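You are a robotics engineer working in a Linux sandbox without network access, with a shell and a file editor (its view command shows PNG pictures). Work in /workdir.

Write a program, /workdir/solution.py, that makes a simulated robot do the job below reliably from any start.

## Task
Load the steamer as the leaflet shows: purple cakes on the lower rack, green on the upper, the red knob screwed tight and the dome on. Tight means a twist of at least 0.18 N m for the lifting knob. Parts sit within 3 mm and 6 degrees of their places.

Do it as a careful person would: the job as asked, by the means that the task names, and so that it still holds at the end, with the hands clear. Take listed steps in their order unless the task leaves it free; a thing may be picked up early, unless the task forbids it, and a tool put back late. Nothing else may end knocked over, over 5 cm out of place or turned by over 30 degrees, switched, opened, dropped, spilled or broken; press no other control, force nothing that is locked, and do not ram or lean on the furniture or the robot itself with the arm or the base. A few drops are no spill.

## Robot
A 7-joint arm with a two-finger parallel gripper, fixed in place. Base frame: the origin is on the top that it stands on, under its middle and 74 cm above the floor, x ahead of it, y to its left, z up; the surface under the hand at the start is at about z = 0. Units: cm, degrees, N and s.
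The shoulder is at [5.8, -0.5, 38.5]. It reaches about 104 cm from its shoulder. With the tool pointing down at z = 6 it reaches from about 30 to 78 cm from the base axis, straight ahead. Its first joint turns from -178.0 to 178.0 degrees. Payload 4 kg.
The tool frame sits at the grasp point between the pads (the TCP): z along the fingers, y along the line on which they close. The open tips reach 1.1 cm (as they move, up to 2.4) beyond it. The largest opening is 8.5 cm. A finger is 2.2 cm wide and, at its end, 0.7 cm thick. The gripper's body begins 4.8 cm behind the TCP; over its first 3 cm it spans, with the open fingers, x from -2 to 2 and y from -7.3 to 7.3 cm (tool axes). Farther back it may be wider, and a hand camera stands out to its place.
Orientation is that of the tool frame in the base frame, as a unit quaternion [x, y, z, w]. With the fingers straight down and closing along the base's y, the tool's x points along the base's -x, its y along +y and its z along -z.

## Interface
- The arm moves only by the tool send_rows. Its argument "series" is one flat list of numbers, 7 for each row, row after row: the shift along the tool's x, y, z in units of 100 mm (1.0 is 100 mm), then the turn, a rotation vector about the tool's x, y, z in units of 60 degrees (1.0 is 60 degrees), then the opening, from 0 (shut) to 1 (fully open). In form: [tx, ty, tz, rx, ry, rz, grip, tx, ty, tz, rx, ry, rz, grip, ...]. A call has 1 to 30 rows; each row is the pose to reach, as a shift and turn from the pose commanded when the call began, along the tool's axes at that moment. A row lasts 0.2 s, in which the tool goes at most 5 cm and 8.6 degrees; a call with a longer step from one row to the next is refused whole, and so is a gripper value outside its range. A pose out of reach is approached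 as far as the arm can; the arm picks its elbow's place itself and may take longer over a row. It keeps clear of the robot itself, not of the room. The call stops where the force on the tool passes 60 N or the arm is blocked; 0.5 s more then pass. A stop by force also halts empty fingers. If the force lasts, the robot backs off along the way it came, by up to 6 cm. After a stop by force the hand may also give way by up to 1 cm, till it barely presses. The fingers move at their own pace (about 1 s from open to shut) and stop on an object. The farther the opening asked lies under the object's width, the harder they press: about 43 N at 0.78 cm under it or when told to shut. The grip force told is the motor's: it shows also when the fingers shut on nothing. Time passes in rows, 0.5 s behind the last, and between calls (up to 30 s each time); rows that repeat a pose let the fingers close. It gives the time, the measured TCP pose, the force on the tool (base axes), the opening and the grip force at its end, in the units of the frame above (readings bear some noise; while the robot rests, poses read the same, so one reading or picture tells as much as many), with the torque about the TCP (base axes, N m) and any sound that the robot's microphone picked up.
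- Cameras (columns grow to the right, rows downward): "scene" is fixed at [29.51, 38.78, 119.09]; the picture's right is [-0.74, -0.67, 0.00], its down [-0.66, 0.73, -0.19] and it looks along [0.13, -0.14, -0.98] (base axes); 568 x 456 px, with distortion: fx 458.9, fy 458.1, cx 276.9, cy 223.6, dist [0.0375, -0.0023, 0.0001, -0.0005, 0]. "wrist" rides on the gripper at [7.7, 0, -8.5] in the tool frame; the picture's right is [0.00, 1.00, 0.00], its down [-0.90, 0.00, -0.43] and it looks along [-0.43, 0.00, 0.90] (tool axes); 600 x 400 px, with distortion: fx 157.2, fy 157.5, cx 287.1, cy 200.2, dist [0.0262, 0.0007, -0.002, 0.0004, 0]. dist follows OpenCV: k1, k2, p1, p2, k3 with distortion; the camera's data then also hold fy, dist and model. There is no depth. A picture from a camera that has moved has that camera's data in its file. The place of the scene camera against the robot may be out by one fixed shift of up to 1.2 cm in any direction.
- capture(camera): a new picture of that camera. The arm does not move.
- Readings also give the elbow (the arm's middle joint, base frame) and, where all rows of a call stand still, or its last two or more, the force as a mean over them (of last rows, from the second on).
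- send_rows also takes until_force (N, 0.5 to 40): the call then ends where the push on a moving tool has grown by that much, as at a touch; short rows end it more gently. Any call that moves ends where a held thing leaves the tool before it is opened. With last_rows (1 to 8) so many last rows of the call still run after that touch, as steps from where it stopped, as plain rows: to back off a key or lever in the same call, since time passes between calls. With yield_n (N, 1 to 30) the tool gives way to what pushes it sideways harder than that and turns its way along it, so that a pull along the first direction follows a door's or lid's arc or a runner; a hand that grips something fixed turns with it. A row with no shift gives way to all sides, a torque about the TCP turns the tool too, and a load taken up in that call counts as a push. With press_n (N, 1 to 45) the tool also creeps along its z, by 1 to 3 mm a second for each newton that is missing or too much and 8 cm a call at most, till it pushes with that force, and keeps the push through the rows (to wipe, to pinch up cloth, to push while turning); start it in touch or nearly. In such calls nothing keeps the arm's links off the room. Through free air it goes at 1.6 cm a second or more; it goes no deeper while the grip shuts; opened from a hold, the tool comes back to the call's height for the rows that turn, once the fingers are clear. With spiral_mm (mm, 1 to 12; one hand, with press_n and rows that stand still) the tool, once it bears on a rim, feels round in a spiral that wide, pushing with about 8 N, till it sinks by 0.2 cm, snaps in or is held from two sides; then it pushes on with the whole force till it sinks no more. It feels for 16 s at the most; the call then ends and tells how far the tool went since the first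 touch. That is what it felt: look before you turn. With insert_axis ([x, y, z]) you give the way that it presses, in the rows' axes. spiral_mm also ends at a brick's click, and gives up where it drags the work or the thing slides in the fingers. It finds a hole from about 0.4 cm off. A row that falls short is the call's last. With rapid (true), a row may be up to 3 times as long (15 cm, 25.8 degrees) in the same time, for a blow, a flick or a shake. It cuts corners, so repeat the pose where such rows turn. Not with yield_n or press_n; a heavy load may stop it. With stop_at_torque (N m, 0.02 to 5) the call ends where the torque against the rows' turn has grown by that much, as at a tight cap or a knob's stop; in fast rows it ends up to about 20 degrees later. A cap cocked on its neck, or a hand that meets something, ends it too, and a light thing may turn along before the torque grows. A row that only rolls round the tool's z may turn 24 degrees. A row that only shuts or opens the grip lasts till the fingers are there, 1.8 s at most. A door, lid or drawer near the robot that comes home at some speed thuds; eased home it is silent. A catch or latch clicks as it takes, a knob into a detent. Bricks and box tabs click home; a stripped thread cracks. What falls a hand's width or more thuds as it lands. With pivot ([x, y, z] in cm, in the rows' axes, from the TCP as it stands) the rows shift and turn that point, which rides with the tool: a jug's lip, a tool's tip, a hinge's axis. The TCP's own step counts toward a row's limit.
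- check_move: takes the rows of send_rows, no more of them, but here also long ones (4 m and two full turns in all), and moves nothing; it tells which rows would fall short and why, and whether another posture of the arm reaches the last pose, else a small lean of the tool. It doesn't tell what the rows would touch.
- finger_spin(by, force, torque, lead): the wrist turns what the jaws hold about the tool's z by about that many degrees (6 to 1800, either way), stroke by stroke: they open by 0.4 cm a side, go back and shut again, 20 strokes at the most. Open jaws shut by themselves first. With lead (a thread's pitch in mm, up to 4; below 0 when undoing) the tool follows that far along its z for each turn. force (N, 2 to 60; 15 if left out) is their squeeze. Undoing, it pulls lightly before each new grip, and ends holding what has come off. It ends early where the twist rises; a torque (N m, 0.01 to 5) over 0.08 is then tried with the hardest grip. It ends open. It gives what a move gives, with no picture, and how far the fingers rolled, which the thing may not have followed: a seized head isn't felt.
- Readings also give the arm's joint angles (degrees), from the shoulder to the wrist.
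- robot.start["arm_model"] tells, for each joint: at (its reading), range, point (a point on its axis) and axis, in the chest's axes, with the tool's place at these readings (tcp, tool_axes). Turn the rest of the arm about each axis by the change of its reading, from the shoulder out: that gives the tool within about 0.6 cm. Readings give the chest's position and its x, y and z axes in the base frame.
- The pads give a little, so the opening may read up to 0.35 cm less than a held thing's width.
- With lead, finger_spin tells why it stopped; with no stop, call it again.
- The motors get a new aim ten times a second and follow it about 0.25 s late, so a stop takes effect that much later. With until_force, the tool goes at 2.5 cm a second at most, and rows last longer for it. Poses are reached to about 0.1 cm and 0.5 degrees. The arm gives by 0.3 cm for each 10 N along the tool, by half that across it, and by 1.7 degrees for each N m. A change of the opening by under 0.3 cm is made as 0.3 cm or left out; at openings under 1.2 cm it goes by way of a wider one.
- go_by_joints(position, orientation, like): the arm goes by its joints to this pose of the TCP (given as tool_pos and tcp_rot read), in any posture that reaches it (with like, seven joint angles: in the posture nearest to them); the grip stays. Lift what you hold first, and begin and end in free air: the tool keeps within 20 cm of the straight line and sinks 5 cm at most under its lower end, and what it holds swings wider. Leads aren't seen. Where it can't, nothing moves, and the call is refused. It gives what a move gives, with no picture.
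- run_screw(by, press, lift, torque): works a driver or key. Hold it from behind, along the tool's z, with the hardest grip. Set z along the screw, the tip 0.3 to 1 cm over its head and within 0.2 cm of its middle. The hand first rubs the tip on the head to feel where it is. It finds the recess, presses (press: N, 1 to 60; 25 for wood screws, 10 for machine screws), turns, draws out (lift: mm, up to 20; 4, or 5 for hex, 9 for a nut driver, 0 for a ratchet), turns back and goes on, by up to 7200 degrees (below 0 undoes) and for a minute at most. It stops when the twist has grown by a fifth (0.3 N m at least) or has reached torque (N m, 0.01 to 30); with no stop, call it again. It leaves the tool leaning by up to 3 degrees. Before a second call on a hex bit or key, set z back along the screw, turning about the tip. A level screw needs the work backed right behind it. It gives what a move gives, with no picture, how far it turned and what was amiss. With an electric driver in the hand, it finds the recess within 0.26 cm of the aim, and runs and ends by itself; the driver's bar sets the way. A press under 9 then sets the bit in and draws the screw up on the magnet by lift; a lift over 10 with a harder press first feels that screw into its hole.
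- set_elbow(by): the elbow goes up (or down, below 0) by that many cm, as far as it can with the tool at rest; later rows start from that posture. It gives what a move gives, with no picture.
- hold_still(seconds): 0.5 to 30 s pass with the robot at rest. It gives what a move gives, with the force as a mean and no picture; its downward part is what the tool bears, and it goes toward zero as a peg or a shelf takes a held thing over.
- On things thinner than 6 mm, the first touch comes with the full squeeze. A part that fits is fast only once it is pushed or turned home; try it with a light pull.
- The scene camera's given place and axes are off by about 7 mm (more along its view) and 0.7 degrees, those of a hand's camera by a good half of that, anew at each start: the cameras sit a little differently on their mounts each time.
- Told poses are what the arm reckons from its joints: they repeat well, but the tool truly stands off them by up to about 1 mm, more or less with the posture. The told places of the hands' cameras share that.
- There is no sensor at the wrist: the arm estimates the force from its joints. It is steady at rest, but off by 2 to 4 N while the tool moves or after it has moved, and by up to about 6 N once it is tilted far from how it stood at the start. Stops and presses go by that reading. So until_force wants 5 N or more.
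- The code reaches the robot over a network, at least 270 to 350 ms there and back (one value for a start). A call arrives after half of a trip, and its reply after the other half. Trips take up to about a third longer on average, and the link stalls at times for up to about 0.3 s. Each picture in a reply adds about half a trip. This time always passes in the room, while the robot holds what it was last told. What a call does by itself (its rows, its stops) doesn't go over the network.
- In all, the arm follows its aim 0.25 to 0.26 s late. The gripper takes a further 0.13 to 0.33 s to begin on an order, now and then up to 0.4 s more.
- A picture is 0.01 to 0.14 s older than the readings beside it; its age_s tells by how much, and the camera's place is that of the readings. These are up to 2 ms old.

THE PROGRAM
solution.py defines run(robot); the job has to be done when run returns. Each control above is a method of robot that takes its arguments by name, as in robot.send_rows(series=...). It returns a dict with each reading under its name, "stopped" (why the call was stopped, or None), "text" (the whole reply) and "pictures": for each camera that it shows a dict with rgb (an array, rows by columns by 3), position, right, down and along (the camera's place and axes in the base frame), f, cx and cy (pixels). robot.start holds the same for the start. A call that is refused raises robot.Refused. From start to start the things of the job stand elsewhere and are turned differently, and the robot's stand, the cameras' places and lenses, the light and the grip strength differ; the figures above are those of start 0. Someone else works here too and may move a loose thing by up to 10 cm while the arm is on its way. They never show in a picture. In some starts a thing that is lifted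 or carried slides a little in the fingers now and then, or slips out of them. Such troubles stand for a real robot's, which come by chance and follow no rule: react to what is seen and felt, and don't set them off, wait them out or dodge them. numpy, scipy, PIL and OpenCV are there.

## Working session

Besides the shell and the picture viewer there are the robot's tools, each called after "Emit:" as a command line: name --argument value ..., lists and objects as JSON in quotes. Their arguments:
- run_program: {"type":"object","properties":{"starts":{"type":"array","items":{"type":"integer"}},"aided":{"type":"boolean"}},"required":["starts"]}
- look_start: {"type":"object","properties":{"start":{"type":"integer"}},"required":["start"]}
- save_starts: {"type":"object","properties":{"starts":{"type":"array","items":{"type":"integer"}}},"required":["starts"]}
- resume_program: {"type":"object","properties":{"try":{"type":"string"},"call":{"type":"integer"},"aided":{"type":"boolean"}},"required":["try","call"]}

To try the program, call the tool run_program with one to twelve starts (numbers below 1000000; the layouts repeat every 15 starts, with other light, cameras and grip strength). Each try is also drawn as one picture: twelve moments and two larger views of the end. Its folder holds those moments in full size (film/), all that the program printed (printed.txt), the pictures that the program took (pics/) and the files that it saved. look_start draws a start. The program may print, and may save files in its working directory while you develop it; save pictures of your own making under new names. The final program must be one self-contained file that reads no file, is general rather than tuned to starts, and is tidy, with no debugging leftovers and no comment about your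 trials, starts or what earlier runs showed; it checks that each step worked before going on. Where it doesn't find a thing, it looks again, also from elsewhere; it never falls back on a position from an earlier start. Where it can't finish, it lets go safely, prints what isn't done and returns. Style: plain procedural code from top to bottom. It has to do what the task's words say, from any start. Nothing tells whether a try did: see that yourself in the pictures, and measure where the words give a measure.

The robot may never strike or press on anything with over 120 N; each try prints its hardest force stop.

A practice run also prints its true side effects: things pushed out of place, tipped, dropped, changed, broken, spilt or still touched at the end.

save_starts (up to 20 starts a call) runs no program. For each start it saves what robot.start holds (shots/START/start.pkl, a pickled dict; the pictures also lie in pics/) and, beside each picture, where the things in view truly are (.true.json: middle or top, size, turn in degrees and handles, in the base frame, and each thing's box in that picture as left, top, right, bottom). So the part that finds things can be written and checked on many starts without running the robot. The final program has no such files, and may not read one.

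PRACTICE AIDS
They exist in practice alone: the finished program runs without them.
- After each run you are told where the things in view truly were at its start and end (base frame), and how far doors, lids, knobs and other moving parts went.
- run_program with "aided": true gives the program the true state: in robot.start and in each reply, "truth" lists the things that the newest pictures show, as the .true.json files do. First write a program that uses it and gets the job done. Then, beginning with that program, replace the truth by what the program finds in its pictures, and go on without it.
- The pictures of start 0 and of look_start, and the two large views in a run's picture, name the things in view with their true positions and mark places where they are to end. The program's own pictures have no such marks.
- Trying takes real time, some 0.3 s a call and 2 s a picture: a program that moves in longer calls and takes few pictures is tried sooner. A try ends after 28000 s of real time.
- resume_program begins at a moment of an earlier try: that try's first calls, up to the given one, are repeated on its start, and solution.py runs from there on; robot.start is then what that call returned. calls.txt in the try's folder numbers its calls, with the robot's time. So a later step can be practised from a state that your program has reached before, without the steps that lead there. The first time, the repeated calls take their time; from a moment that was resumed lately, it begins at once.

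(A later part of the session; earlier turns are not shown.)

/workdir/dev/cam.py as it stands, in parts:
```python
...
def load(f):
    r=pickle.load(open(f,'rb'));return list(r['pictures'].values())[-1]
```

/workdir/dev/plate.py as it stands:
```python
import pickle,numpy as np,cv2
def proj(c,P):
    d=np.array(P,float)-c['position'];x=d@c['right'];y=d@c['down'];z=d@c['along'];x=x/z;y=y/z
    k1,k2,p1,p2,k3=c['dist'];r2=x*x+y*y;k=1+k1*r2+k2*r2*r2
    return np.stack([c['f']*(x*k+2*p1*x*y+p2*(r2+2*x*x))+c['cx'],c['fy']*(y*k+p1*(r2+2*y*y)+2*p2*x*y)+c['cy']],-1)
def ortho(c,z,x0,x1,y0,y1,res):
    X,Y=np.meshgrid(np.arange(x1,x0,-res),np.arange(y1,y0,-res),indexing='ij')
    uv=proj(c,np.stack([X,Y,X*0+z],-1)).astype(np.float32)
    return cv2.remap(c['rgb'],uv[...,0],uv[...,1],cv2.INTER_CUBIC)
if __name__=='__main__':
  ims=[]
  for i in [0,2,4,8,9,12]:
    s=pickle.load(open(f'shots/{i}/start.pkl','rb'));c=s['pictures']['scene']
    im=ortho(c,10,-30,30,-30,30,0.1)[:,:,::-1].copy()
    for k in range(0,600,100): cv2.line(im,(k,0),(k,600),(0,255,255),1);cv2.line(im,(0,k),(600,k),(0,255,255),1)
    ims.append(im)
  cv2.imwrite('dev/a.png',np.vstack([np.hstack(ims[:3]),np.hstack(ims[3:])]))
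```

```bash
cd /workdir; cat dev/cam.py dev/k.py dev/up.py dev/c3.py dev/col.py; cat solution.py | tail -80
```

```text
import pickle,numpy as np,cv2,json
np.set_printoptions(precision=2,suppress=True,linewidth=150)
def proj(c,P):
    d=np.array(P,float)-c['position'];x=d@c['right'];y=d@c['down'];z=d@c['along'];x=x/z;y=y/z
    k1,k2,p1,p2,k3=c['dist'];r2=x*x+y*y;k=1+k1*r2+k2*r2*r2
    return np.stack([c['f']*(x*k+2*p1*x*y+p2*(r2+2*x*x))+c['cx'],c['fy']*(y*k+p1*(r2+2*y*y)+2*p2*x*y)+c['cy']],-1)
def ray(c,uv):
    K=np.array([[c['f'],0,c['cx']],[0,c['fy'],c['cy']],[0,0,1]])
    n=cv2.undistortPointsIter(np.array(uv,float).reshape(-1,1,2),K,np.array(c['dist'],float),None,None,(3,30,1e-9)).reshape(-1,2)
    d=n[:,:1]*c['right']+n[:,1:]*c['down']+c['along']
    return d/np.linalg.norm(d,axis=1)[:,None]
def hit(c,uv,z):
    d=ray(c,uv);return c['position']+d*((z-c['position'][2])/d[:,2])[:,None]
def tri(cs,uvs):
    A=0;b=0
    for c,uv in zip(cs,uvs):
        d=ray(c,uv)[0];M=np.eye(3)-np.outer(d,d);A=A+M;b=b+M@c['position']
    return np.linalg.solve(A,b)
def load(f):
    r=pickle.load(open(f,'rb'));return list(r['pictures'].values())[-1]
import pickle,numpy as np
from scipy.spatial.transform import Rotation as Rot
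np.set_printoptions(precision=3,suppress=True,linewidth=150)
def fk(m,q):
    R=np.eye(3);t=np.zeros(3);pts=[];ax=[]
    for a,p,u,x in zip(m['at'],m['point'],m['axis'],q):
        p=np.array(p);u=np.array(u);u=u/np.linalg.norm(u)
        pts.append(R@p+t);ax.append(R@u)
        Q=Rot.from_rotvec(u*np.radians(x-a)).as_matrix()
        t=t+R@(p-Q@p);R=R@Q
    return R@m['tcp']+t,R@np.array(m['tool_axes']).T,np.array(pts),np.array(ax)
if __name__=='__main__':
  for i in [0,2,6]:
    s=pickle.load(open(f'shots/{i}/start.pkl','rb'));m=s['arm_model']
    p,R,pts,ax=fk(m,np.zeros(7))
    print(p+s['chest position']);print(R);print(np.c_[pts+s['chest position'],ax])
  s=pickle.load(open(f'shots/0/start.pkl','rb'));m=s['arm_model']
  for i in range(15):
    s2=pickle.load(open(f'shots/{i}/start.pkl','rb'))
    p,R,_,_=fk(m,s2['joint angles']);print(p+s['chest position']-s2['tool_pos'])
import cv2,sys,numpy as np
# usage: up.py out scale cols files...
out,sc,cols=sys.argv[1],float(sys.argv[2]),int(sys.argv[3])
ims=[]
for f in sys.argv[4:]:
    crop=None
    if '@' in f: f,c=f.split('@'); crop=list(map(int,c.split(',')))
    im=cv2.imread(f)
    if crop: im=im[crop[1]:crop[3],crop[0]:crop[2]]
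    im=cv2.resize(im,None,fx=sc,fy=sc,interpolation=cv2.INTER_CUBIC if sc>1 else cv2.INTER_AREA)
    cv2.putText(im,f.split('/')[-1][:-4],(3,14),0,0.5,(0,255,255),1)
    ims.append(im)
H=max(i.shape[0] for i in ims);W=max(i.shape[1] for i in ims)
M=np.zeros((-(-len(ims)//cols)*H,cols*W,3),np.uint8)
for k,im in enumerate(ims): M[k//cols*H:k//cols*H+im.shape[0],k%cols*W:k%cols*W+im.shape[1]]=im
cv2.imwrite(out,M)
import sys;sys.path.insert(0,'dev')
from fit import *
D='runs/006_start0/'
m=np.load('dev/m0.npy')
L=lambda n:mount(view(D+n+'.pkl'),m)
def fitshape(V,x,parts,rings,reaches=(4,3,2,1.5,1.5),thr=4):
    # parts(x): list of convex ring lists; rings(x): list of (r,z,side)
    n=len(V);x=np.r_[x,np.zeros(2*n)];k=len(x)-2*n
    def pts(x,j):
        c=x[:2]+x[k+2*j:k+2*j+2]
        return [np.vstack([circle([*c,z],r,48) for r,z in p]) for p in parts(x)],[circle([*c,z],r,72) for r,z,_ in rings(x)]
    for reach in reaches:
        obs=[];show=[]
        for j,v in enumerate(V):
            Ps,Cs=pts(x,j);o=[];o2=[];sh=[]
            H=[cv2.convexHull(proj(v,P).astype(np.float32)) for P in Ps]
            for i,P in enumerate(Ps):
                a,b,t,nr=hull(v,P);Q=P[a]*(1-t)+P[b]*t;uv=proj(v,Q)
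                ok=np.array([all(cv2.pointPolygonTest(h,tuple(map(float,u)),True)<-0.5 for q,h in enumerate(H) if q!=i) for u in uv])
                off,w=edges(v,uv,nr,reach);ok&=(w>thr)&(uv[:,1]>3);o.append((a,b,t,uv+off[:,None]*nr,nr,ok));sh.append(Q[ok])
            for C,(r,z,sd) in zip(Cs,rings(x)):
                uv,nr=normals(v,C);off,w=edges(v,uv,nr,reach);c=C.mean(0);f=((C-c)@(v['p']-c))/r/np.linalg.norm((v['p']-c)[:2])
                ok=(w>thr)&(uv[:,1]>3)&({0:f>-2,1:f>0.3,-1:f<-0.3}[sd]);o2.append((uv+off[:,None]*nr,nr,ok));sh.append(C[ok])
            obs.append((o,o2));show.append(sh)
        def res(x):
            R=[x[k:]*10]
            for j,(v,(o,o2)) in enumerate(zip(V,obs)):
                Ps,Cs=pts(x,j)
                for P,(a,b,t,q,nr,ok) in zip(Ps,o): R.append((((proj(v,P[a]*(1-t)+P[b]*t)-q)*nr).sum(1))[ok])
                for C,(q,nr,ok) in zip(Cs,o2): R.append((((proj(v,C)-q)*nr).sum(1))[ok])
            return np.concatenate(R)
        s=least_squares(res,x,loss='cauchy',f_scale=reach/4);x=s.x
    print(x[:k],x[k:],np.median(abs(s.fun)))
    return [draw(v,[a for a in sh if len(a)],SC,6) for v,sh in zip(V,show)]
ims=[];SC=4
print('cup rb,z0,z1,r0,cake r, top')
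ims+=fitshape([L(n) for n in('cup0','cup1','cup2','cup3')],[38.3,37.7,2.35,1.7,2.7,1.65,2.15,3.7],lambda x:[[(x[2],x[3]),(x[2],x[4])],[(x[5],0),(1.95,x[3])],[(x[6]*np.cos(a),2.7+(x[7]-2.7)*np.sin(a)) for a in np.linspace(0,1.5,8)]],lambda x:[])
print('knob rh,z0,z1,rs,chamfer')
ims+=fitshape([L(n) for n in('knob0','knob1','knob2','knob3','knob4')],[48.1,47.9,1.6,1.2,2.4,1.1,.15],lambda x:[[(x[2],x[3]),(x[2],x[4]-x[6]),(x[2]-x[6],x[4])],[(x[5],0),(x[5],x[3])]],lambda x:[])[1:]
print('dome knob r z0 z1 rbase zbase')
ims+=fitshape([L(n) for n in('dome0','dome1','dome2','dome4','dome5')],[44.5,-20.5,1.8,13.9,15.2],lambda x:[[(x[2],x[3]),(x[2],x[4]-.15),(x[2]-.15,x[4])]],lambda x:[])[1:]
sheet(ims,4,'dev/a.png');SC=3
print('pan rim ro, zr, ri, ledge r, z, floor r, z')
ims=fitshape([L(n) for n in('pan0','pan1','pan2','pan3','pan5')],[52.27,7.2,10.3,4.6,9.8,9.0,3.4,8.6,0.3],lambda x:[],lambda x:[(x[2],x[3],0),(x[4],x[3],0),(x[5],x[6],-1),(x[7],x[8],-1)],reaches=(2,2,1.5,1.5,1.2))
sheet(ims,3,'dev/b.png')
import sys;sys.path.insert(0,'dev')
from cam import *
np.set_printoptions(precision=2,suppress=True,linewidth=200)
ims=[]
for cam in ['scene','wrist']:
  for i in range(15):
    s=pickle.load(open(f'shots/{i}/start.pkl','rb'));c=s['pictures'][cam]
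    im=cv2.GaussianBlur(c['rgb'].astype(np.float32),(0,0),1.0)
    L=np.log(im+8);a=L[...,0]-L[...,1];b=L[...,2]-L[...,1];l=L.mean(2)
    ok=l>np.log(45);br=(b-a)
    sel=ok&(br>np.percentile(br[ok],70))
    ref=np.array([np.median(a[sel]),np.median(b[sel])])
    T=json.load(open(f'shots/{i}/pics/000_{cam}.true.json'))['things'];out={}
    for t in T:
        if 'box' not in t: continue
        n=t['name'].split()[0];P=np.array(t['centre']);
        if n in('purple','green'): P=P+[1.2,0,1]
        if n=='steaming': P=P+[2.5,0,-1]
        x,y=(np.array(t['box'][:2])+t['box'][2:])/2+(proj(c,P)-proj(c,t['centre']))
        x,y=int(x),int(y)
        if 0<=x<a.shape[1] and 0<=y<a.shape[0]: out.setdefault(n,[]).append([a[y,x]-ref[0],b[y,x]-ref[1],l[y,x]-np.median(l[sel])])
    print(cam,i,ref,' '.join(f'{k[:6]}{np.median(v,0)}' for k,v in sorted(out.items()) if k not in('glass','steamer')))
    if i in (0,1,8,9,13):
        H=np.histogram2d((b-ref[1])[ok],(a-ref[0])[ok],bins=100,range=[[-1,.6],[-.4,1.2]])[0]
        h=cv2.resize(cv2.applyColorMap((np.log1p(H)*28).clip(0,255).astype(np.uint8),cv2.COLORMAP_JET),(320,320),interpolation=0)
        cv2.line(h,(80,0),(80,320),(255,255,255));cv2.line(h,(0,200),(320,200),(255,255,255))
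        d=np.hypot(a-ref[0],b-ref[1]);m=cv2.resize(cv2.applyColorMap((d*600).clip(0,255).astype(np.uint8),cv2.COLORMAP_JET),(320,240))
        ims.append(np.vstack([h,m]))
cv2.imwrite('dev/a.png',np.vstack([np.hstack(ims[:5]),np.hstack(ims[5:])]))
import numpy as np, cv2, pickle, time
from scipy.spatial.transform import Rotation as Rot
np.set_printoptions(precision=2,suppress=True,linewidth=150)
S={}
def pose(r=None):
    r=r or S['r']
    return np.array(r['tool_pos'],float), Rot.from_quat(r['tcp_rot']).as_matrix()
def ori(face,lean=0):
    return Rot.from_euler('ZY',[face,-lean],degrees=True).as_matrix()@np.diag([1.,-1,-1])
def init(robot):
    S['robot']=robot; S['g']=1.0; S['r']=robot.start
def show(tag=''):
    r=S['r']; print(tag,'t',r['clock'],r['tool_pos'],r['joint angles'],'F',r['contact_force'],'T',r['torque'],'gap',r['finger_gap'],r['grip_force'],r['stopped'],[ (k,v) for k,v in r.items() if k not in ('stopped','text','clock','tool_pos','tcp_rot','contact_force','torque','finger_gap','grip_force','joint angles','elbow',"joints allow a turn about the tool's z of",'chest position','chest axes','truth','pictures','arm_model')])
def move(p,R=None,g=None,v=4.5,w=8.0,**kw):
    p=np.array(p,float); p0,R0=pose(); R=R0 if R is None else R; g=S['g'] if g is None else g
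    while True:
        p0,R0=pose()
        d=R0.T@(p-p0); rv=Rot.from_matrix(R0.T@R).as_rotvec(degrees=True)
        n=max(1,int(np.ceil(max(np.linalg.norm(d)/v,np.linalg.norm(rv)/w))))
        m=min(n,30); rows=[]
        for k in range(1,m+1): rows+=list(d*k/n/10)+list(rv*k/n/60)+[g]
        r=S['robot'].send_rows(series=[float(x) for x in rows],**kw)
        S['g']=g; S['r']=r
        if r['stopped'] or m==n or 'out of reach' in r['text']: break
    return r
def goto(p,R=None,**kw):
    move(p,R,**kw); 
    p1,R1=pose()
    if np.linalg.norm(p1-p)>0.05 and not S['r']['stopped']: move(p,R)
    return S['r']
def grip(g,n=1):
    S['g']=g; S['r']=S['robot'].send_rows(series=[0,0,0,0,0,0,float(g)]*n); return S['r']
def snap(name,cam='wrist'):
    r=S['robot'].capture(camera=cam)
    r['reading']={k:v for k,v in S['r'].items() if k!='pictures'}
    pickle.dump(r,open(name+'.pkl','wb'))
    cv2.imwrite(name+'.png',r['pictures'][cam]['rgb'][:,:,::-1])
    return r
def at(c,z): return np.array([c[0],c[1],z],float)
def hv(a): return np.array([np.cos(np.radians(a)),np.sin(np.radians(a)),0])
def run(robot):
    init(robot); show()
    c=(60.5,30.6)
    move(at(c,30),ori(150)); k=0
    for f,lean,z,dx in [(150,0,7,0),(150,0,16,8),(30,0,7,0),(30,0,16,-8),(-90,0,16,6),(-90,0,7,0),(0,15,8,0),(30,0,28,0)]:
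        goto(at(c,z)+dx*hv(f+90),ori(f,lean)); show((f,lean,z)); snap('cal%d'%k);k+=1
    c=(52.3,7.1);k=0
    for f,lean,z,dx in [(120,0,18,0),(0,0,18,0),(-120,0,18,0),(0,25,20,0),(90,-45,18,-5),(90,-45,10.5,5)]:
        if lean<0: move(at(c,24)+dx*hv(f),ori(f,lean))
        goto(at(c,z)+dx*hv(f),ori(f,lean)); show((f,lean,z)); snap('pan%d'%k);k+=1
    move(at(c,26)+5*hv(90))
    c=(44.5,-20.6);k=0
    move(at(c,28),ori(60))
    for f,lean,z,dx in [(60,0,20,0),(-30,0,20,0),(-120,0,20,0),(0,0,30,0),(80,-45,20,-2),(80,-45,14,11)]:
        if lean<0: move(at(c,26)+dx*hv(f),ori(f,lean))
        goto(at(c,z)+dx*hv(f),ori(f,lean)); show((f,lean,z)); snap('dome%d'%k);k+=1
    move(at(c,28)+11*hv(80)); 
    c=(38.4,37.6);k=0
    move(at(c,26),ori(45))
    def views(name,c,z0):
        k=0
        for f,lean,z,dx in [(45,0,z0,0),(135,0,z0,0),(45,40,z0,0),(135,-45,5.8,-2),(135,-55,6.5,-6)]:
            if lean<0: move(at(c,12)+dx*hv(f),ori(f,lean))
            goto(at(c,z)+dx*hv(f),ori(f,lean)); show((f,lean,z)); snap(name+'%d'%k);k+=1
        move(at(c,14)+dx*hv(f)); move(at(c,14),ori(45))
    views('cup',c,6)
    goto(at(c,3.75),ori(45),g=0.7)
    for w in (5.0,4.6,4.3,4.0):
        grip(w/8.5); show(('grip',w))
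    snap('cuph0'); move(at(c,10)); show('lifted'); snap('cuph1')
    grip(0); show('hard'); snap('cuph2')
    move(at(c,3.8)); grip(.75); move(at(c,12),g=1); snap('cuph3')
    c=(39.5,17.8); d=(48,48)
    move(at(c,12),ori(100),g=.55); goto(at(c,3.3)); grip(2.9/8.5); show('knob'); snap('knobh0'); move(at(c,12)); snap('knobh1')
    move(at(d,12),ori(45)); goto(at(d,3.35)); grip(.55); move(at(d,10),g=1)
    views('knob',d,5)
    c=(44.9,20.1); d=(58,45)
    move(at(c,12),ori(30),g=.45); goto(at(c,4.2)); grip(1.9/8.5); show('spacer'); snap('spach0'); move(at(c,12)); snap('spach1')
    move(at(d,12),ori(45)); goto(at(d,4.25)); grip(.55); move(at(d,10),g=1)
    views('spac',d,5)
```

View /workdir/start0/pics/000_scene.png

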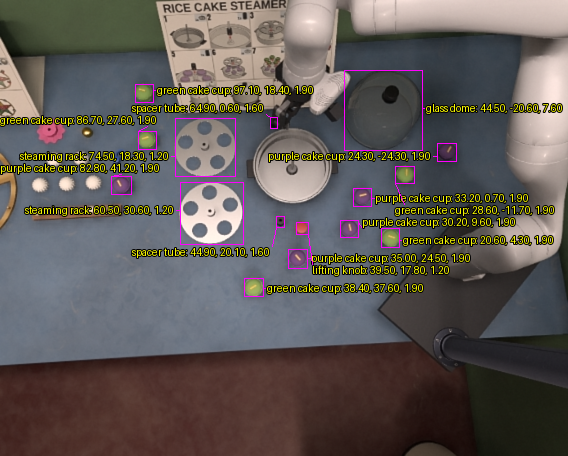

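View /workdir/start0/pics/000_wrist.png

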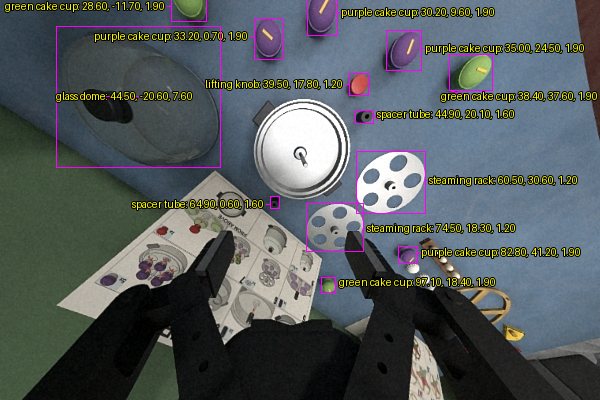

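```bash
cd /workdir; cat dev/leaf.py dev/lay.py; ls runs/003_start0 runs/004_start0 runs/005_start10 | head -120; cat shots/0/pics/000_scene.true.json | head -c 5000
```

```text
import sys;sys.path.insert(0,'dev')
from cam import *
o=np.array([57.06,-13.99,0.5]);u=np.array([.707,.707,0]);v=np.array([.357,-.357,.863])
out=[]
for k,(a,b) in enumerate([(5.5,21),(16,21),(26,21),(36,21),(36,13),(26,13),(16,13),(5.5,13)]):
    c=load(f'runs/004_start0/leaf{k}.pkl')
    B,A=np.meshgrid(np.linspace(b+6,b-6,450),np.linspace(a+6,a-6,450),indexing='ij')
    uv=proj(c,o+A[...,None]*u+B[...,None]*v).astype(np.float32)
    out.append(cv2.remap(c['rgb'],uv[...,0],uv[...,1],cv2.INTER_CUBIC)[:,:,::-1])
cv2.imwrite('dev/a.png',np.vstack([np.hstack(out[3::-1]),np.hstack(out[4:])]))
import sys;sys.path.insert(0,'dev')
from cam import *
from plate import ortho
ims=[]
for i in range(15):
    s=pickle.load(open(f'shots/{i}/start.pkl','rb'));c=s['pictures']['scene']
    res=0.33
    im=ortho(c,1,-15,115,-75,75,res)[:,:,::-1].copy()
    px=lambda x,y:(int((75-y)/res),int((115-x)/res))
    for r in (24,72,98): cv2.circle(im,px(6,0),int(r/res),(0,255,255),1)
    cv2.putText(im,str(i),(5,25),0,0.9,(0,255,255),2)
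    ims.append(im)
ims.append(ims[0]*0)
cv2.imwrite('dev/a.png',np.vstack([np.hstack(ims[k:k+4]) for k in range(0,16,4)]))
runs/003_start0:
a0.pkl
a0.png
calls.txt
cup0.pkl
cup0.png
film
film.png
knob0.pkl
knob0.png
leaf0.pkl
leaf0.png
leaf1.pkl
leaf1.png
pan0.pkl
pan0.png
pics
printed.txt
rack0.pkl
rack0.png
solution.py
spacer0.pkl
spacer0.png

runs/004_start0:
calls.txt
cupside.pkl
cupside.png
domeside.pkl
domeside.png
domeside2.pkl
domeside2.png
film
film.png
knobside.pkl
knobside.png
leaf0.pkl
leaf0.png
leaf1.pkl
leaf1.png
leaf2.pkl
leaf2.png
leaf3.pkl
leaf3.png
leaf4.pkl
leaf4.png
leaf5.pkl
leaf5.png
leaf6.pkl
leaf6.png
leaf7.pkl
leaf7.png
panside.pkl
panside.png
pics
printed.txt
rackside.pkl
rackside.png
rodside.pkl
rodside.png
rodside2.pkl
rodside2.png
solution.py

runs/005_start10:
cal0.pkl
cal0.png
cal1.pkl
cal1.png
cal2.pkl
cal2.png
cal3.pkl
cal3.png
cal4.pkl
cal4.png
cal5.pkl
cal5.png
cal6.pkl
cal6.png
cal7.pkl
cal7.png
cal8.pkl
cal8.png
calls.txt
film
film.png
hand0.pkl
hand0.png
hand1.pkl
hand1.png
hand2.pkl
hand2.png
hand3.pkl
hand3.png
hand4.pkl
hand4.png
hand5.pkl
hand5.png
hand6.pkl
hand6.png
hand_g0.pkl
hand_g0.png
hand_g26.pkl
hand_g26.png
hand_g55.pkl
hand_g55.png
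hand_g68.pkl
hand_g68.png
pics
printed.txt
solution.py
w_g0.pkl
w_g0.png
w_g26.pkl
w_g26.png
w_g55.pkl
w_g55.png
w_g68.pkl
w_g68.png
{"time_s": 0.0, "things": [{"name": "spacer tube", "centre": [44.9, 20.1, 1.6], "size": [2.2, 2.2, 3.1], "yaw": 22.0, "tilt": 0, "foot_top_z": [0.0, 3.1], "box": [276, 216, 284, 227]}, {"name": "steaming rack", "centre": [60.5, 30.6, 1.2], "size": [16.6, 16.7, 2.3], "yaw": -132.0, "tilt": 0, "foot_top_z": [0.0, 2.3], "box": [180, 182, 243, 244]}, {"name": "purple cake cup", "centre": [35.0, 24.5, 1.9], "size": [4.7, 4.7, 3.8], "yaw": 173.0, "tilt": 0, "foot_top_z": [0.0, 3.9], "box": [288, 249, 307, 268]}, {"name": "purple cake cup", "centre": [30.2, 9.6, 1.9], "size": [4.7, 4.7, 3.8], "yaw": -36.0, "tilt": 0, "foot_top_z": [0.0, 3.9], "box": [340, 220, 358, 237]}, {"name": "purple cake cup", "centre": [82.8, 41.2, 1.9], "size": [4.7, 4.7, 3.8], "yaw": 161.0, "tilt": 0, "foot_top_z": [0.0, 3.9], "box": [111, 176, 131, 194]}, {"name": "purple cake cup", "centre": [33.2, 0.7, 1.9], "size": [4.7, 4.7, 3.8], "yaw": 55.0, "tilt": 0, "foot_top_z": [0.0, 3.9], "box": [353, 188, 371, 206]}, {"name": "purple cake cup", "centre": [24.3, -24.3, 1.9], "size": [4.7, 4.7, 3.8], "yaw": 102.0, "tilt": 0, "foot_top_z": [0.0, 3.9], "box": [437, 143, 456, 161]}, {"name": "spacer tube", "centre": [64.9, 0.6, 1.6], "size": [2.2, 2.2, 3.1], "yaw": 74.0, "tilt": 0, "foot_top_z": [0.0, 3.1], "box": [270, 117, 277, 128]}, {"name": "steaming rack", "centre": [74.5, 18.3, 1.2], "size": [16.6, 16.7, 2.3], "yaw": -135.0, "tilt": 0, "foot_top_z": [0.0, 2.3], "box": [175, 118, 235, 176]}, {"name": "green cake cup", "centre": [38.4, 37.6, 1.9], "size": [4.7, 4.7, 3.8], "yaw": 73.0, "tilt": 0, "foot_top_z": [0.0, 3.9], "box": [244, 278, 263, 296]}, {"name": "green cake cup",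 "centre": [97.1, 18.4, 1.9], "size": [4.7, 4.7, 3.8], "yaw": 28.0, "tilt": 0, "foot_top_z": [0.0, 3.9], "box": [135, 84, 153, 102]}, {"name": "green cake cup", "centre": [20.6, 4.3, 1.9], "size": [4.7, 4.7, 3.8], "yaw": -157.0, "tilt": 0, "foot_top_z": [0.0, 3.9], "box": [381, 228, 399, 247]}, {"name": "green cake cup", "centre": [28.6, -11.7, 1.9], "size": [4.7, 4.7, 3.8], "yaw": -52.0, "tilt": 0, "foot_top_z": [0.0, 3.9], "box": [395, 166, 414, 183]}, {"name": "green cake cup", "centre": [86.7, 27.6, 1.9], "size": [4.7, 4.7, 3.8], "yaw": 59.0, "tilt": 0, "foot_top_z": [0.0, 3.9], "box": [138, 131, 156, 149]}, {"name": "glass dome", "centre": [44.5, -20.6, 7.6], "size": [19.2, 19.2, 15.2], "yaw": -130.0, "tilt": 0, "foot_top_z": [0.0, 15.2], "box": [344, 70, 422, 150]}, {"name": "lifting knob", "centre": [39.5, 17.8, 1.2], "size": [3.2, 3.2, 2.4], "yaw": -143.0, "tilt": 0, "foot_top_z": [0.0, 2.4], "box": [296, 222, 308, 234]}]}
```

```bash
cd /workdir; python3 - <<'E'
import pickle
s=pickle.load(open('shots/0/start.pkl','rb'))
for k,v in s.items():
    if k=='pictures':
        for c,d in v.items(): print(c,{a:(b if a!='rgb' else b.shape) for a,b in d.items()})
    else: print(k,v)
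E
cat runs/006_start0/calls.txt | head -20; tail -30 runs/006_start0/printed.txt
```

```text
stopped None
text clock: 0.0
tool_pos: [54.16, 4.36, 31.13]
tcp_rot: [0.0, 1.0, 0.001, 0.0]
contact_force: [0.0, 0.0, 0.0]
torque: [0.0, 0.0, 0.0]
finger_gap: 8.53
grip_force: 0.0
joint angles: [-27.4, 40.4, -57.5, 85.7, 34.7, 73.0, 146.0]
elbow: [29.51, -13.09, 70.88]
chest position: [-0.01, 0.01, 38.48]
chest axes: [[1.0, 0.0004, 0.0], [-0.0004, 1.0, 0.0], [0.0, 0.0, 1.0]]
clock 0.0
tool_pos [54.16, 4.36, 31.13]
tcp_rot [0.0, 1.0, 0.001, 0.0]
contact_force [0.0, 0.0, 0.0]
torque [0.0, 0.0, 0.0]
finger_gap 8.53
grip_force 0.0
joint angles [-27.4, 40.4, -57.5, 85.7, 34.7, 73.0, 146.0]
elbow [29.51, -13.09, 70.88]
chest position [-0.01, 0.01, 38.48]
chest axes [[1.0, 0.0004, 0.0], [-0.0004, 1.0, 0.0], [0.0, 0.0, 1.0]]
scene {'position': array([ 29.51,  38.78, 119.09]), 'right': array([-0.7401, -0.6725,  0.    ]), 'down': array([-0.6607,  0.7272, -0.1861]), 'along': array([ 0.1251, -0.1377, -0.9825]), 'f': 458.9, 'cx': 276.9, 'cy': 223.6, 'fy': 458.1, 'dist': array([ 0.0375, -0.0023,  0.0001, -0.0005,  0.    ]), 'model': 'radial', 'age_s': 0.038, 'rgb': (456, 568, 3)}
wrist {'position': array([46.5 ,  4.32, 39.58]), 'right': array([-0.0028,  1.    ,  0.0043]), 'down': array([9.028e-01, 6.000e-04, 4.300e-01]), 'along': array([ 0.43  ,  0.0051, -0.9028]), 'f': 157.2, 'cx': 287.1, 'cy': 200.2, 'fy': 157.5, 'dist': array([ 0.0262,  0.0007, -0.002 ,  0.0004,  0.    ]), 'model': 'radial', 'age_s': 0.031, 'rgb': (400, 600, 3)}
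arm_model {'at': [-27.41, 40.39, -57.46, 85.69, 34.7, 73.02, 146.01], 'range': [[-175.0, 175.0], [-126.0, 126.0], [-175.0, 175.0], [2.0, 145.0], [-175.0, 175.0], [-117.0, 117.0], [-175.0, 175.0]], 'point': [[6.0, 0.0, -12.83], [5.75, -0.48, 0.0], [17.56, -7.32, 16.03], [29.46, -13.1, 32.4], [45.78, -1.45, 26.69], [54.17, 4.24, 23.62], [54.17, 4.3, 6.87]], 'axis': [[0.0, 0.0, 1.0], [0.4604, 0.8877, 0.0], [-0.5753, 0.2984, -0.7616], [-0.3223, 0.7731, 0.5463], [-0.7929, -0.5357, 0.2904], [-0.5593, 0.8289, 0.0018], [-0.0005, -0.0025, 1.0]], 'slides': [False, False, False, False, False, False, False], 'tcp': [54.17, 4.34, -7.33], 'tool_axes': [[-1.0, -0.0003, -0.0005], [-0.0003, 1.0, 0.0025], [0.0005, 0.0025, -1.0]]}
1 2.1 s send_rows
2 4.1 s send_rows
3 5.2 s send_rows
4 5.5 s capture
5 7.2 s send_rows
6 8.3 s send_rows
7 8.6 s capture
8 12.5 s send_rows
9 13.6 s send_rows
10 13.9 s capture
11 15.5 s send_rows
12 15.8 s capture
13 20.0 s send_rows
14 21.1 s send_rows
15 21.4 s capture
16 23.2 s send_rows
17 24.2 s send_rows
18 24.5 s capture
19 27.9 s send_rows
20 28.9 s send_rows
(90, -45, 10.5) t 63.9 [52.34, 12.05, 10.44] [27.0, 65.7, -17.0, 76.8, 49.4, 80.4, 23.9] F [2.2, -0.1, 0.1] T [-0.11, 0.36, -0.41] gap 8.53 0.1 None []
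(60, 0, 20) t 71.2 [44.46, -20.62, 19.97] [-44.0, 34.6, -22.9, 104.7, 18.4, 44.3, 71.6] F [0.2, -1.0, 0.4] T [0.21, -0.08, -0.13] gap 8.53 0.1 None []
(-30, 0, 20) t 75.0 [44.53, -20.62, 20.03] [-26.1, 32.0, 2.7, 105.5, -1.5, 42.4, -0.6] F [0.7, 0.2, -0.1] T [0.03, 0.22, -0.18] gap 8.53 0.1 None []
(-120, 0, 20) t 78.7 [44.47, -20.64, 20.0] [-9.5, 33.9, 27.7, 106.0, -21.4, 45.3, -71.5] F [0.8, -1.5, 0.1] T [0.26, 0.06, -0.08] gap 8.53 0.0 None []
(0, 0, 30) t 82.9 [44.49, -20.58, 30.03] [-30.2, 23.7, -2.6, 97.1, 1.2, 59.6, 27.3] F [0.4, -0.8, -0.2] T [0.19, 0.01, -0.26] gap 8.53 0.1 None []
(80, -45, 20) t 87.9 [44.15, -22.57, 20.02] [-1.7, 41.7, -0.4, 111.6, 59.6, 54.7, 33.0] F [2.1, -1.4, -0.4] T [0.13, 0.25, -0.25] gap 8.53 0.1 None []
(80, -45, 14) t 92.6 [46.42, -9.7, 14.02] [12.2, 51.8, -4.1, 104.3, 51.6, 60.5, 23.6] F [3.0, -0.6, 0.9] T [0.25, 0.35, -0.36] gap 8.53 0.1 None []
(45, 0, 6) t 102.2 [38.37, 37.58, 5.94] [42.5, 53.7, -10.8, 96.1, 16.8, 31.9, -18.4] F [0.9, -1.2, 1.0] T [0.36, 0.11, -0.17] gap 8.53 0.2 None []
(135, 0, 6) t 107.1 [38.44, 37.67, 5.96] [29.6, 58.7, -32.6, 95.2, 45.7, 40.3, 48.7] F [0.2, -0.3, -0.5] T [0.08, 0.13, -0.21] gap 8.53 0.0 None []
(45, 40, 6) t 112.1 [38.37, 37.61, 5.96] [54.5, 58.4, 3.5, 132.8, -3.3, -50.9, -5.9] F [0.9, 0.3, -0.4] T [0.02, 0.0, -0.16] gap 8.53 0.1 None []
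(135, -45, 5.8) t 118.4 [39.84, 36.18, 5.82] [79.2, 68.0, 15.4, 82.5, 31.4, 56.4, 40.9] F [2.5, -0.9, 2.1] T [0.32, 0.38, -0.37] gap 8.53 0.0 None []
(135, -55, 6.5) t 122.5 [42.64, 33.41, 6.53] [81.4, 72.6, 20.4, 81.2, 33.8, 59.9, 38.5] F [2.0, -1.1, 1.0] T [0.15, 0.26, -0.22] gap 8.53 0.2 None []
('grip', 5.0) t 131.4 [38.39, 37.61, 3.78] [55.8, 55.6, 10.6, 96.6, -18.4, 29.4, 11.5] F [-0.3, -0.5, 0.7] T [0.19, -0.14, -0.11] gap 5.05 0.1 None [('mean force', [-0.22, -0.48, 0.67])]
('grip', 4.6) t 132.9 [38.39, 37.61, 3.78] [55.8, 55.6, 10.7, 96.6, -18.4, 29.4, 11.5] F [-0.3, -0.5, 0.7] T [0.17, -0.18, -0.11] gap 4.67 0.6 None [('mean force', [-0.2, -0.5, 0.71])]
('grip', 4.3) t 134.3 [38.39, 37.61, 3.8] [55.8, 55.6, 10.7, 96.6, -18.4, 29.4, 11.5] F [-0.3, -0.5, 1.2] T [0.14, -0.14, -0.12] gap 4.67 18.3 None [('mean force', [-0.22, -0.56, 0.96])]
('grip', 4.0) t 135.8 [38.39, 37.61, 3.8] [55.8, 55.6, 10.7, 96.6, -18.4, 29.4, 11.5] F [-0.5, -0.9, 3.1] T [0.19, -0.13, -0.15] gap 4.67 25.4 None [('mean force', [-0.55, -0.93, 2.89])]
lifted t 137.5 [38.36, 37.59, 9.91] [58.1, 48.6, 14.5, 96.9, -18.5, 36.7, 11.7] F [0.4, -0.4, -1.2] T [0.12, 0.13, -0.24] gap 4.67 25.1 None []
hard t 139.5 [38.38, 37.61, 9.88] [58.0, 48.7, 14.3, 96.8, -18.3, 36.7, 11.5] F [0.5, -0.4, -1.3] T [0.16, 0.11, -0.25] gap 4.67 41.8 None [('mean force', [0.53, -0.4, -1.34])]
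knob t 151.3 [39.53, 17.75, 3.32] [27.0, 50.6, -1.1, 119.3, 5.1, 10.2, 66.9] F [0.6, -0.3, 0.3] T [0.08, 0.11, -0.2] gap 3.16 16.4 None [('mean force', [0.56, -0.33, 0.34])]
(45, 0, 5) t 163.3 [48.03, 48.04, 4.89] [54.7, 67.5, 13.8, 60.0, -15.4, 54.4, 5.0] F [0.8, -0.1, -0.6] T [0.13, 0.26, -0.11] gap 8.53 0.1 None []
(135, 0, 5) t 168.1 [47.97, 47.98, 4.96] [46.0, 67.2, -6.4, 60.4, 7.5, 52.7, 81.7] F [1.1, -0.6, -0.6] T [0.21, 0.13, -0.19] gap 8.53 0.0 None []
(45, 40, 5) t 172.7 [47.98, 48.0, 4.97] [35.9, 63.4, -21.2, 105.6, -28.1, -32.2, 36.4] F [1.2, -0.6, -0.7] T [0.12, 0.08, -0.06] gap 8.53 0.0 None []
(135, -45, 5.8) t 180.8 [49.46, 46.6, 5.78] [77.6, 84.9, 40.7, 42.1, 1.1, 74.2, 68.2] F [4.2, -0.4, 0.6] T [0.1, 0.46, -0.38] gap 8.53 0.0 None []
(135, -55, 6.5) t 185.0 [52.31, 43.68, 6.47] [77.2, 89.0, 43.4, 39.8, 6.8, 77.2, 66.2] F [2.8, 0.2, 0.8] T [0.01, 0.36, -0.35] gap 8.53 0.1 None []
spacer t 198.7 [44.87, 20.03, 4.29] [44.3, 53.7, 25.6, 109.1, -47.2, 28.3, 45.3] F [0.3, -0.3, -0.3] T [0.2, 0.1, -0.17] gap 1.88 0.1 None [('mean force', [0.38, -0.34, -0.36])]
(45, 0, 5) t 211.2 [58.03, 44.97, 5.06] [50.9, 76.3, 33.4, 42.7, -34.9, 67.9, 17.5] F [-0.2, 0.1, 0.0] T [0.06, 0.0, -0.25] gap 8.53 0.0 None []
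(135, 0, 5) t 215.9 [57.98, 45.07, 4.99] [46.8, 74.7, 19.6, 42.7, -21.2, 64.8, 102.6] F [1.3, 0.2, 0.5] T [0.06, 0.26, -0.14] gap 8.53 0.1 None []
(45, 40, 5) t 219.9 [58.01, 44.97, 5.01] [14.1, 72.8, -42.1, 94.7, -44.0, -30.9, 77.5] F [0.3, -0.1, 0.1] T [0.1, -0.11, -0.2] gap 8.53 0.1 None []
(135, -45, 5.8) t 226.4 [59.45, 43.57, 5.81] [68.8, 90.4, 55.5, 31.6, -12.8, 75.5, 79.2] F [2.1, -0.3, 1.4] T [0.26, 0.35, -0.27] gap 8.53 0.1 None []
(135, -55, 6.5) t 230.4 [62.21, 40.76, 6.49] [67.8, 94.3, 58.3, 28.5, -6.5, 77.5, 76.0] F [2.3, 0.2, 0.7] T [0.03, 0.21, -0.39] gap 8.53 0.0 None []
```

```bash
cd /workdir; python3 dev/leaf.py; cp dev/a.png dev/leafp.png; python3 dev/lay.py; cp dev/a.png dev/layp.png
```

```text
(no output)
```

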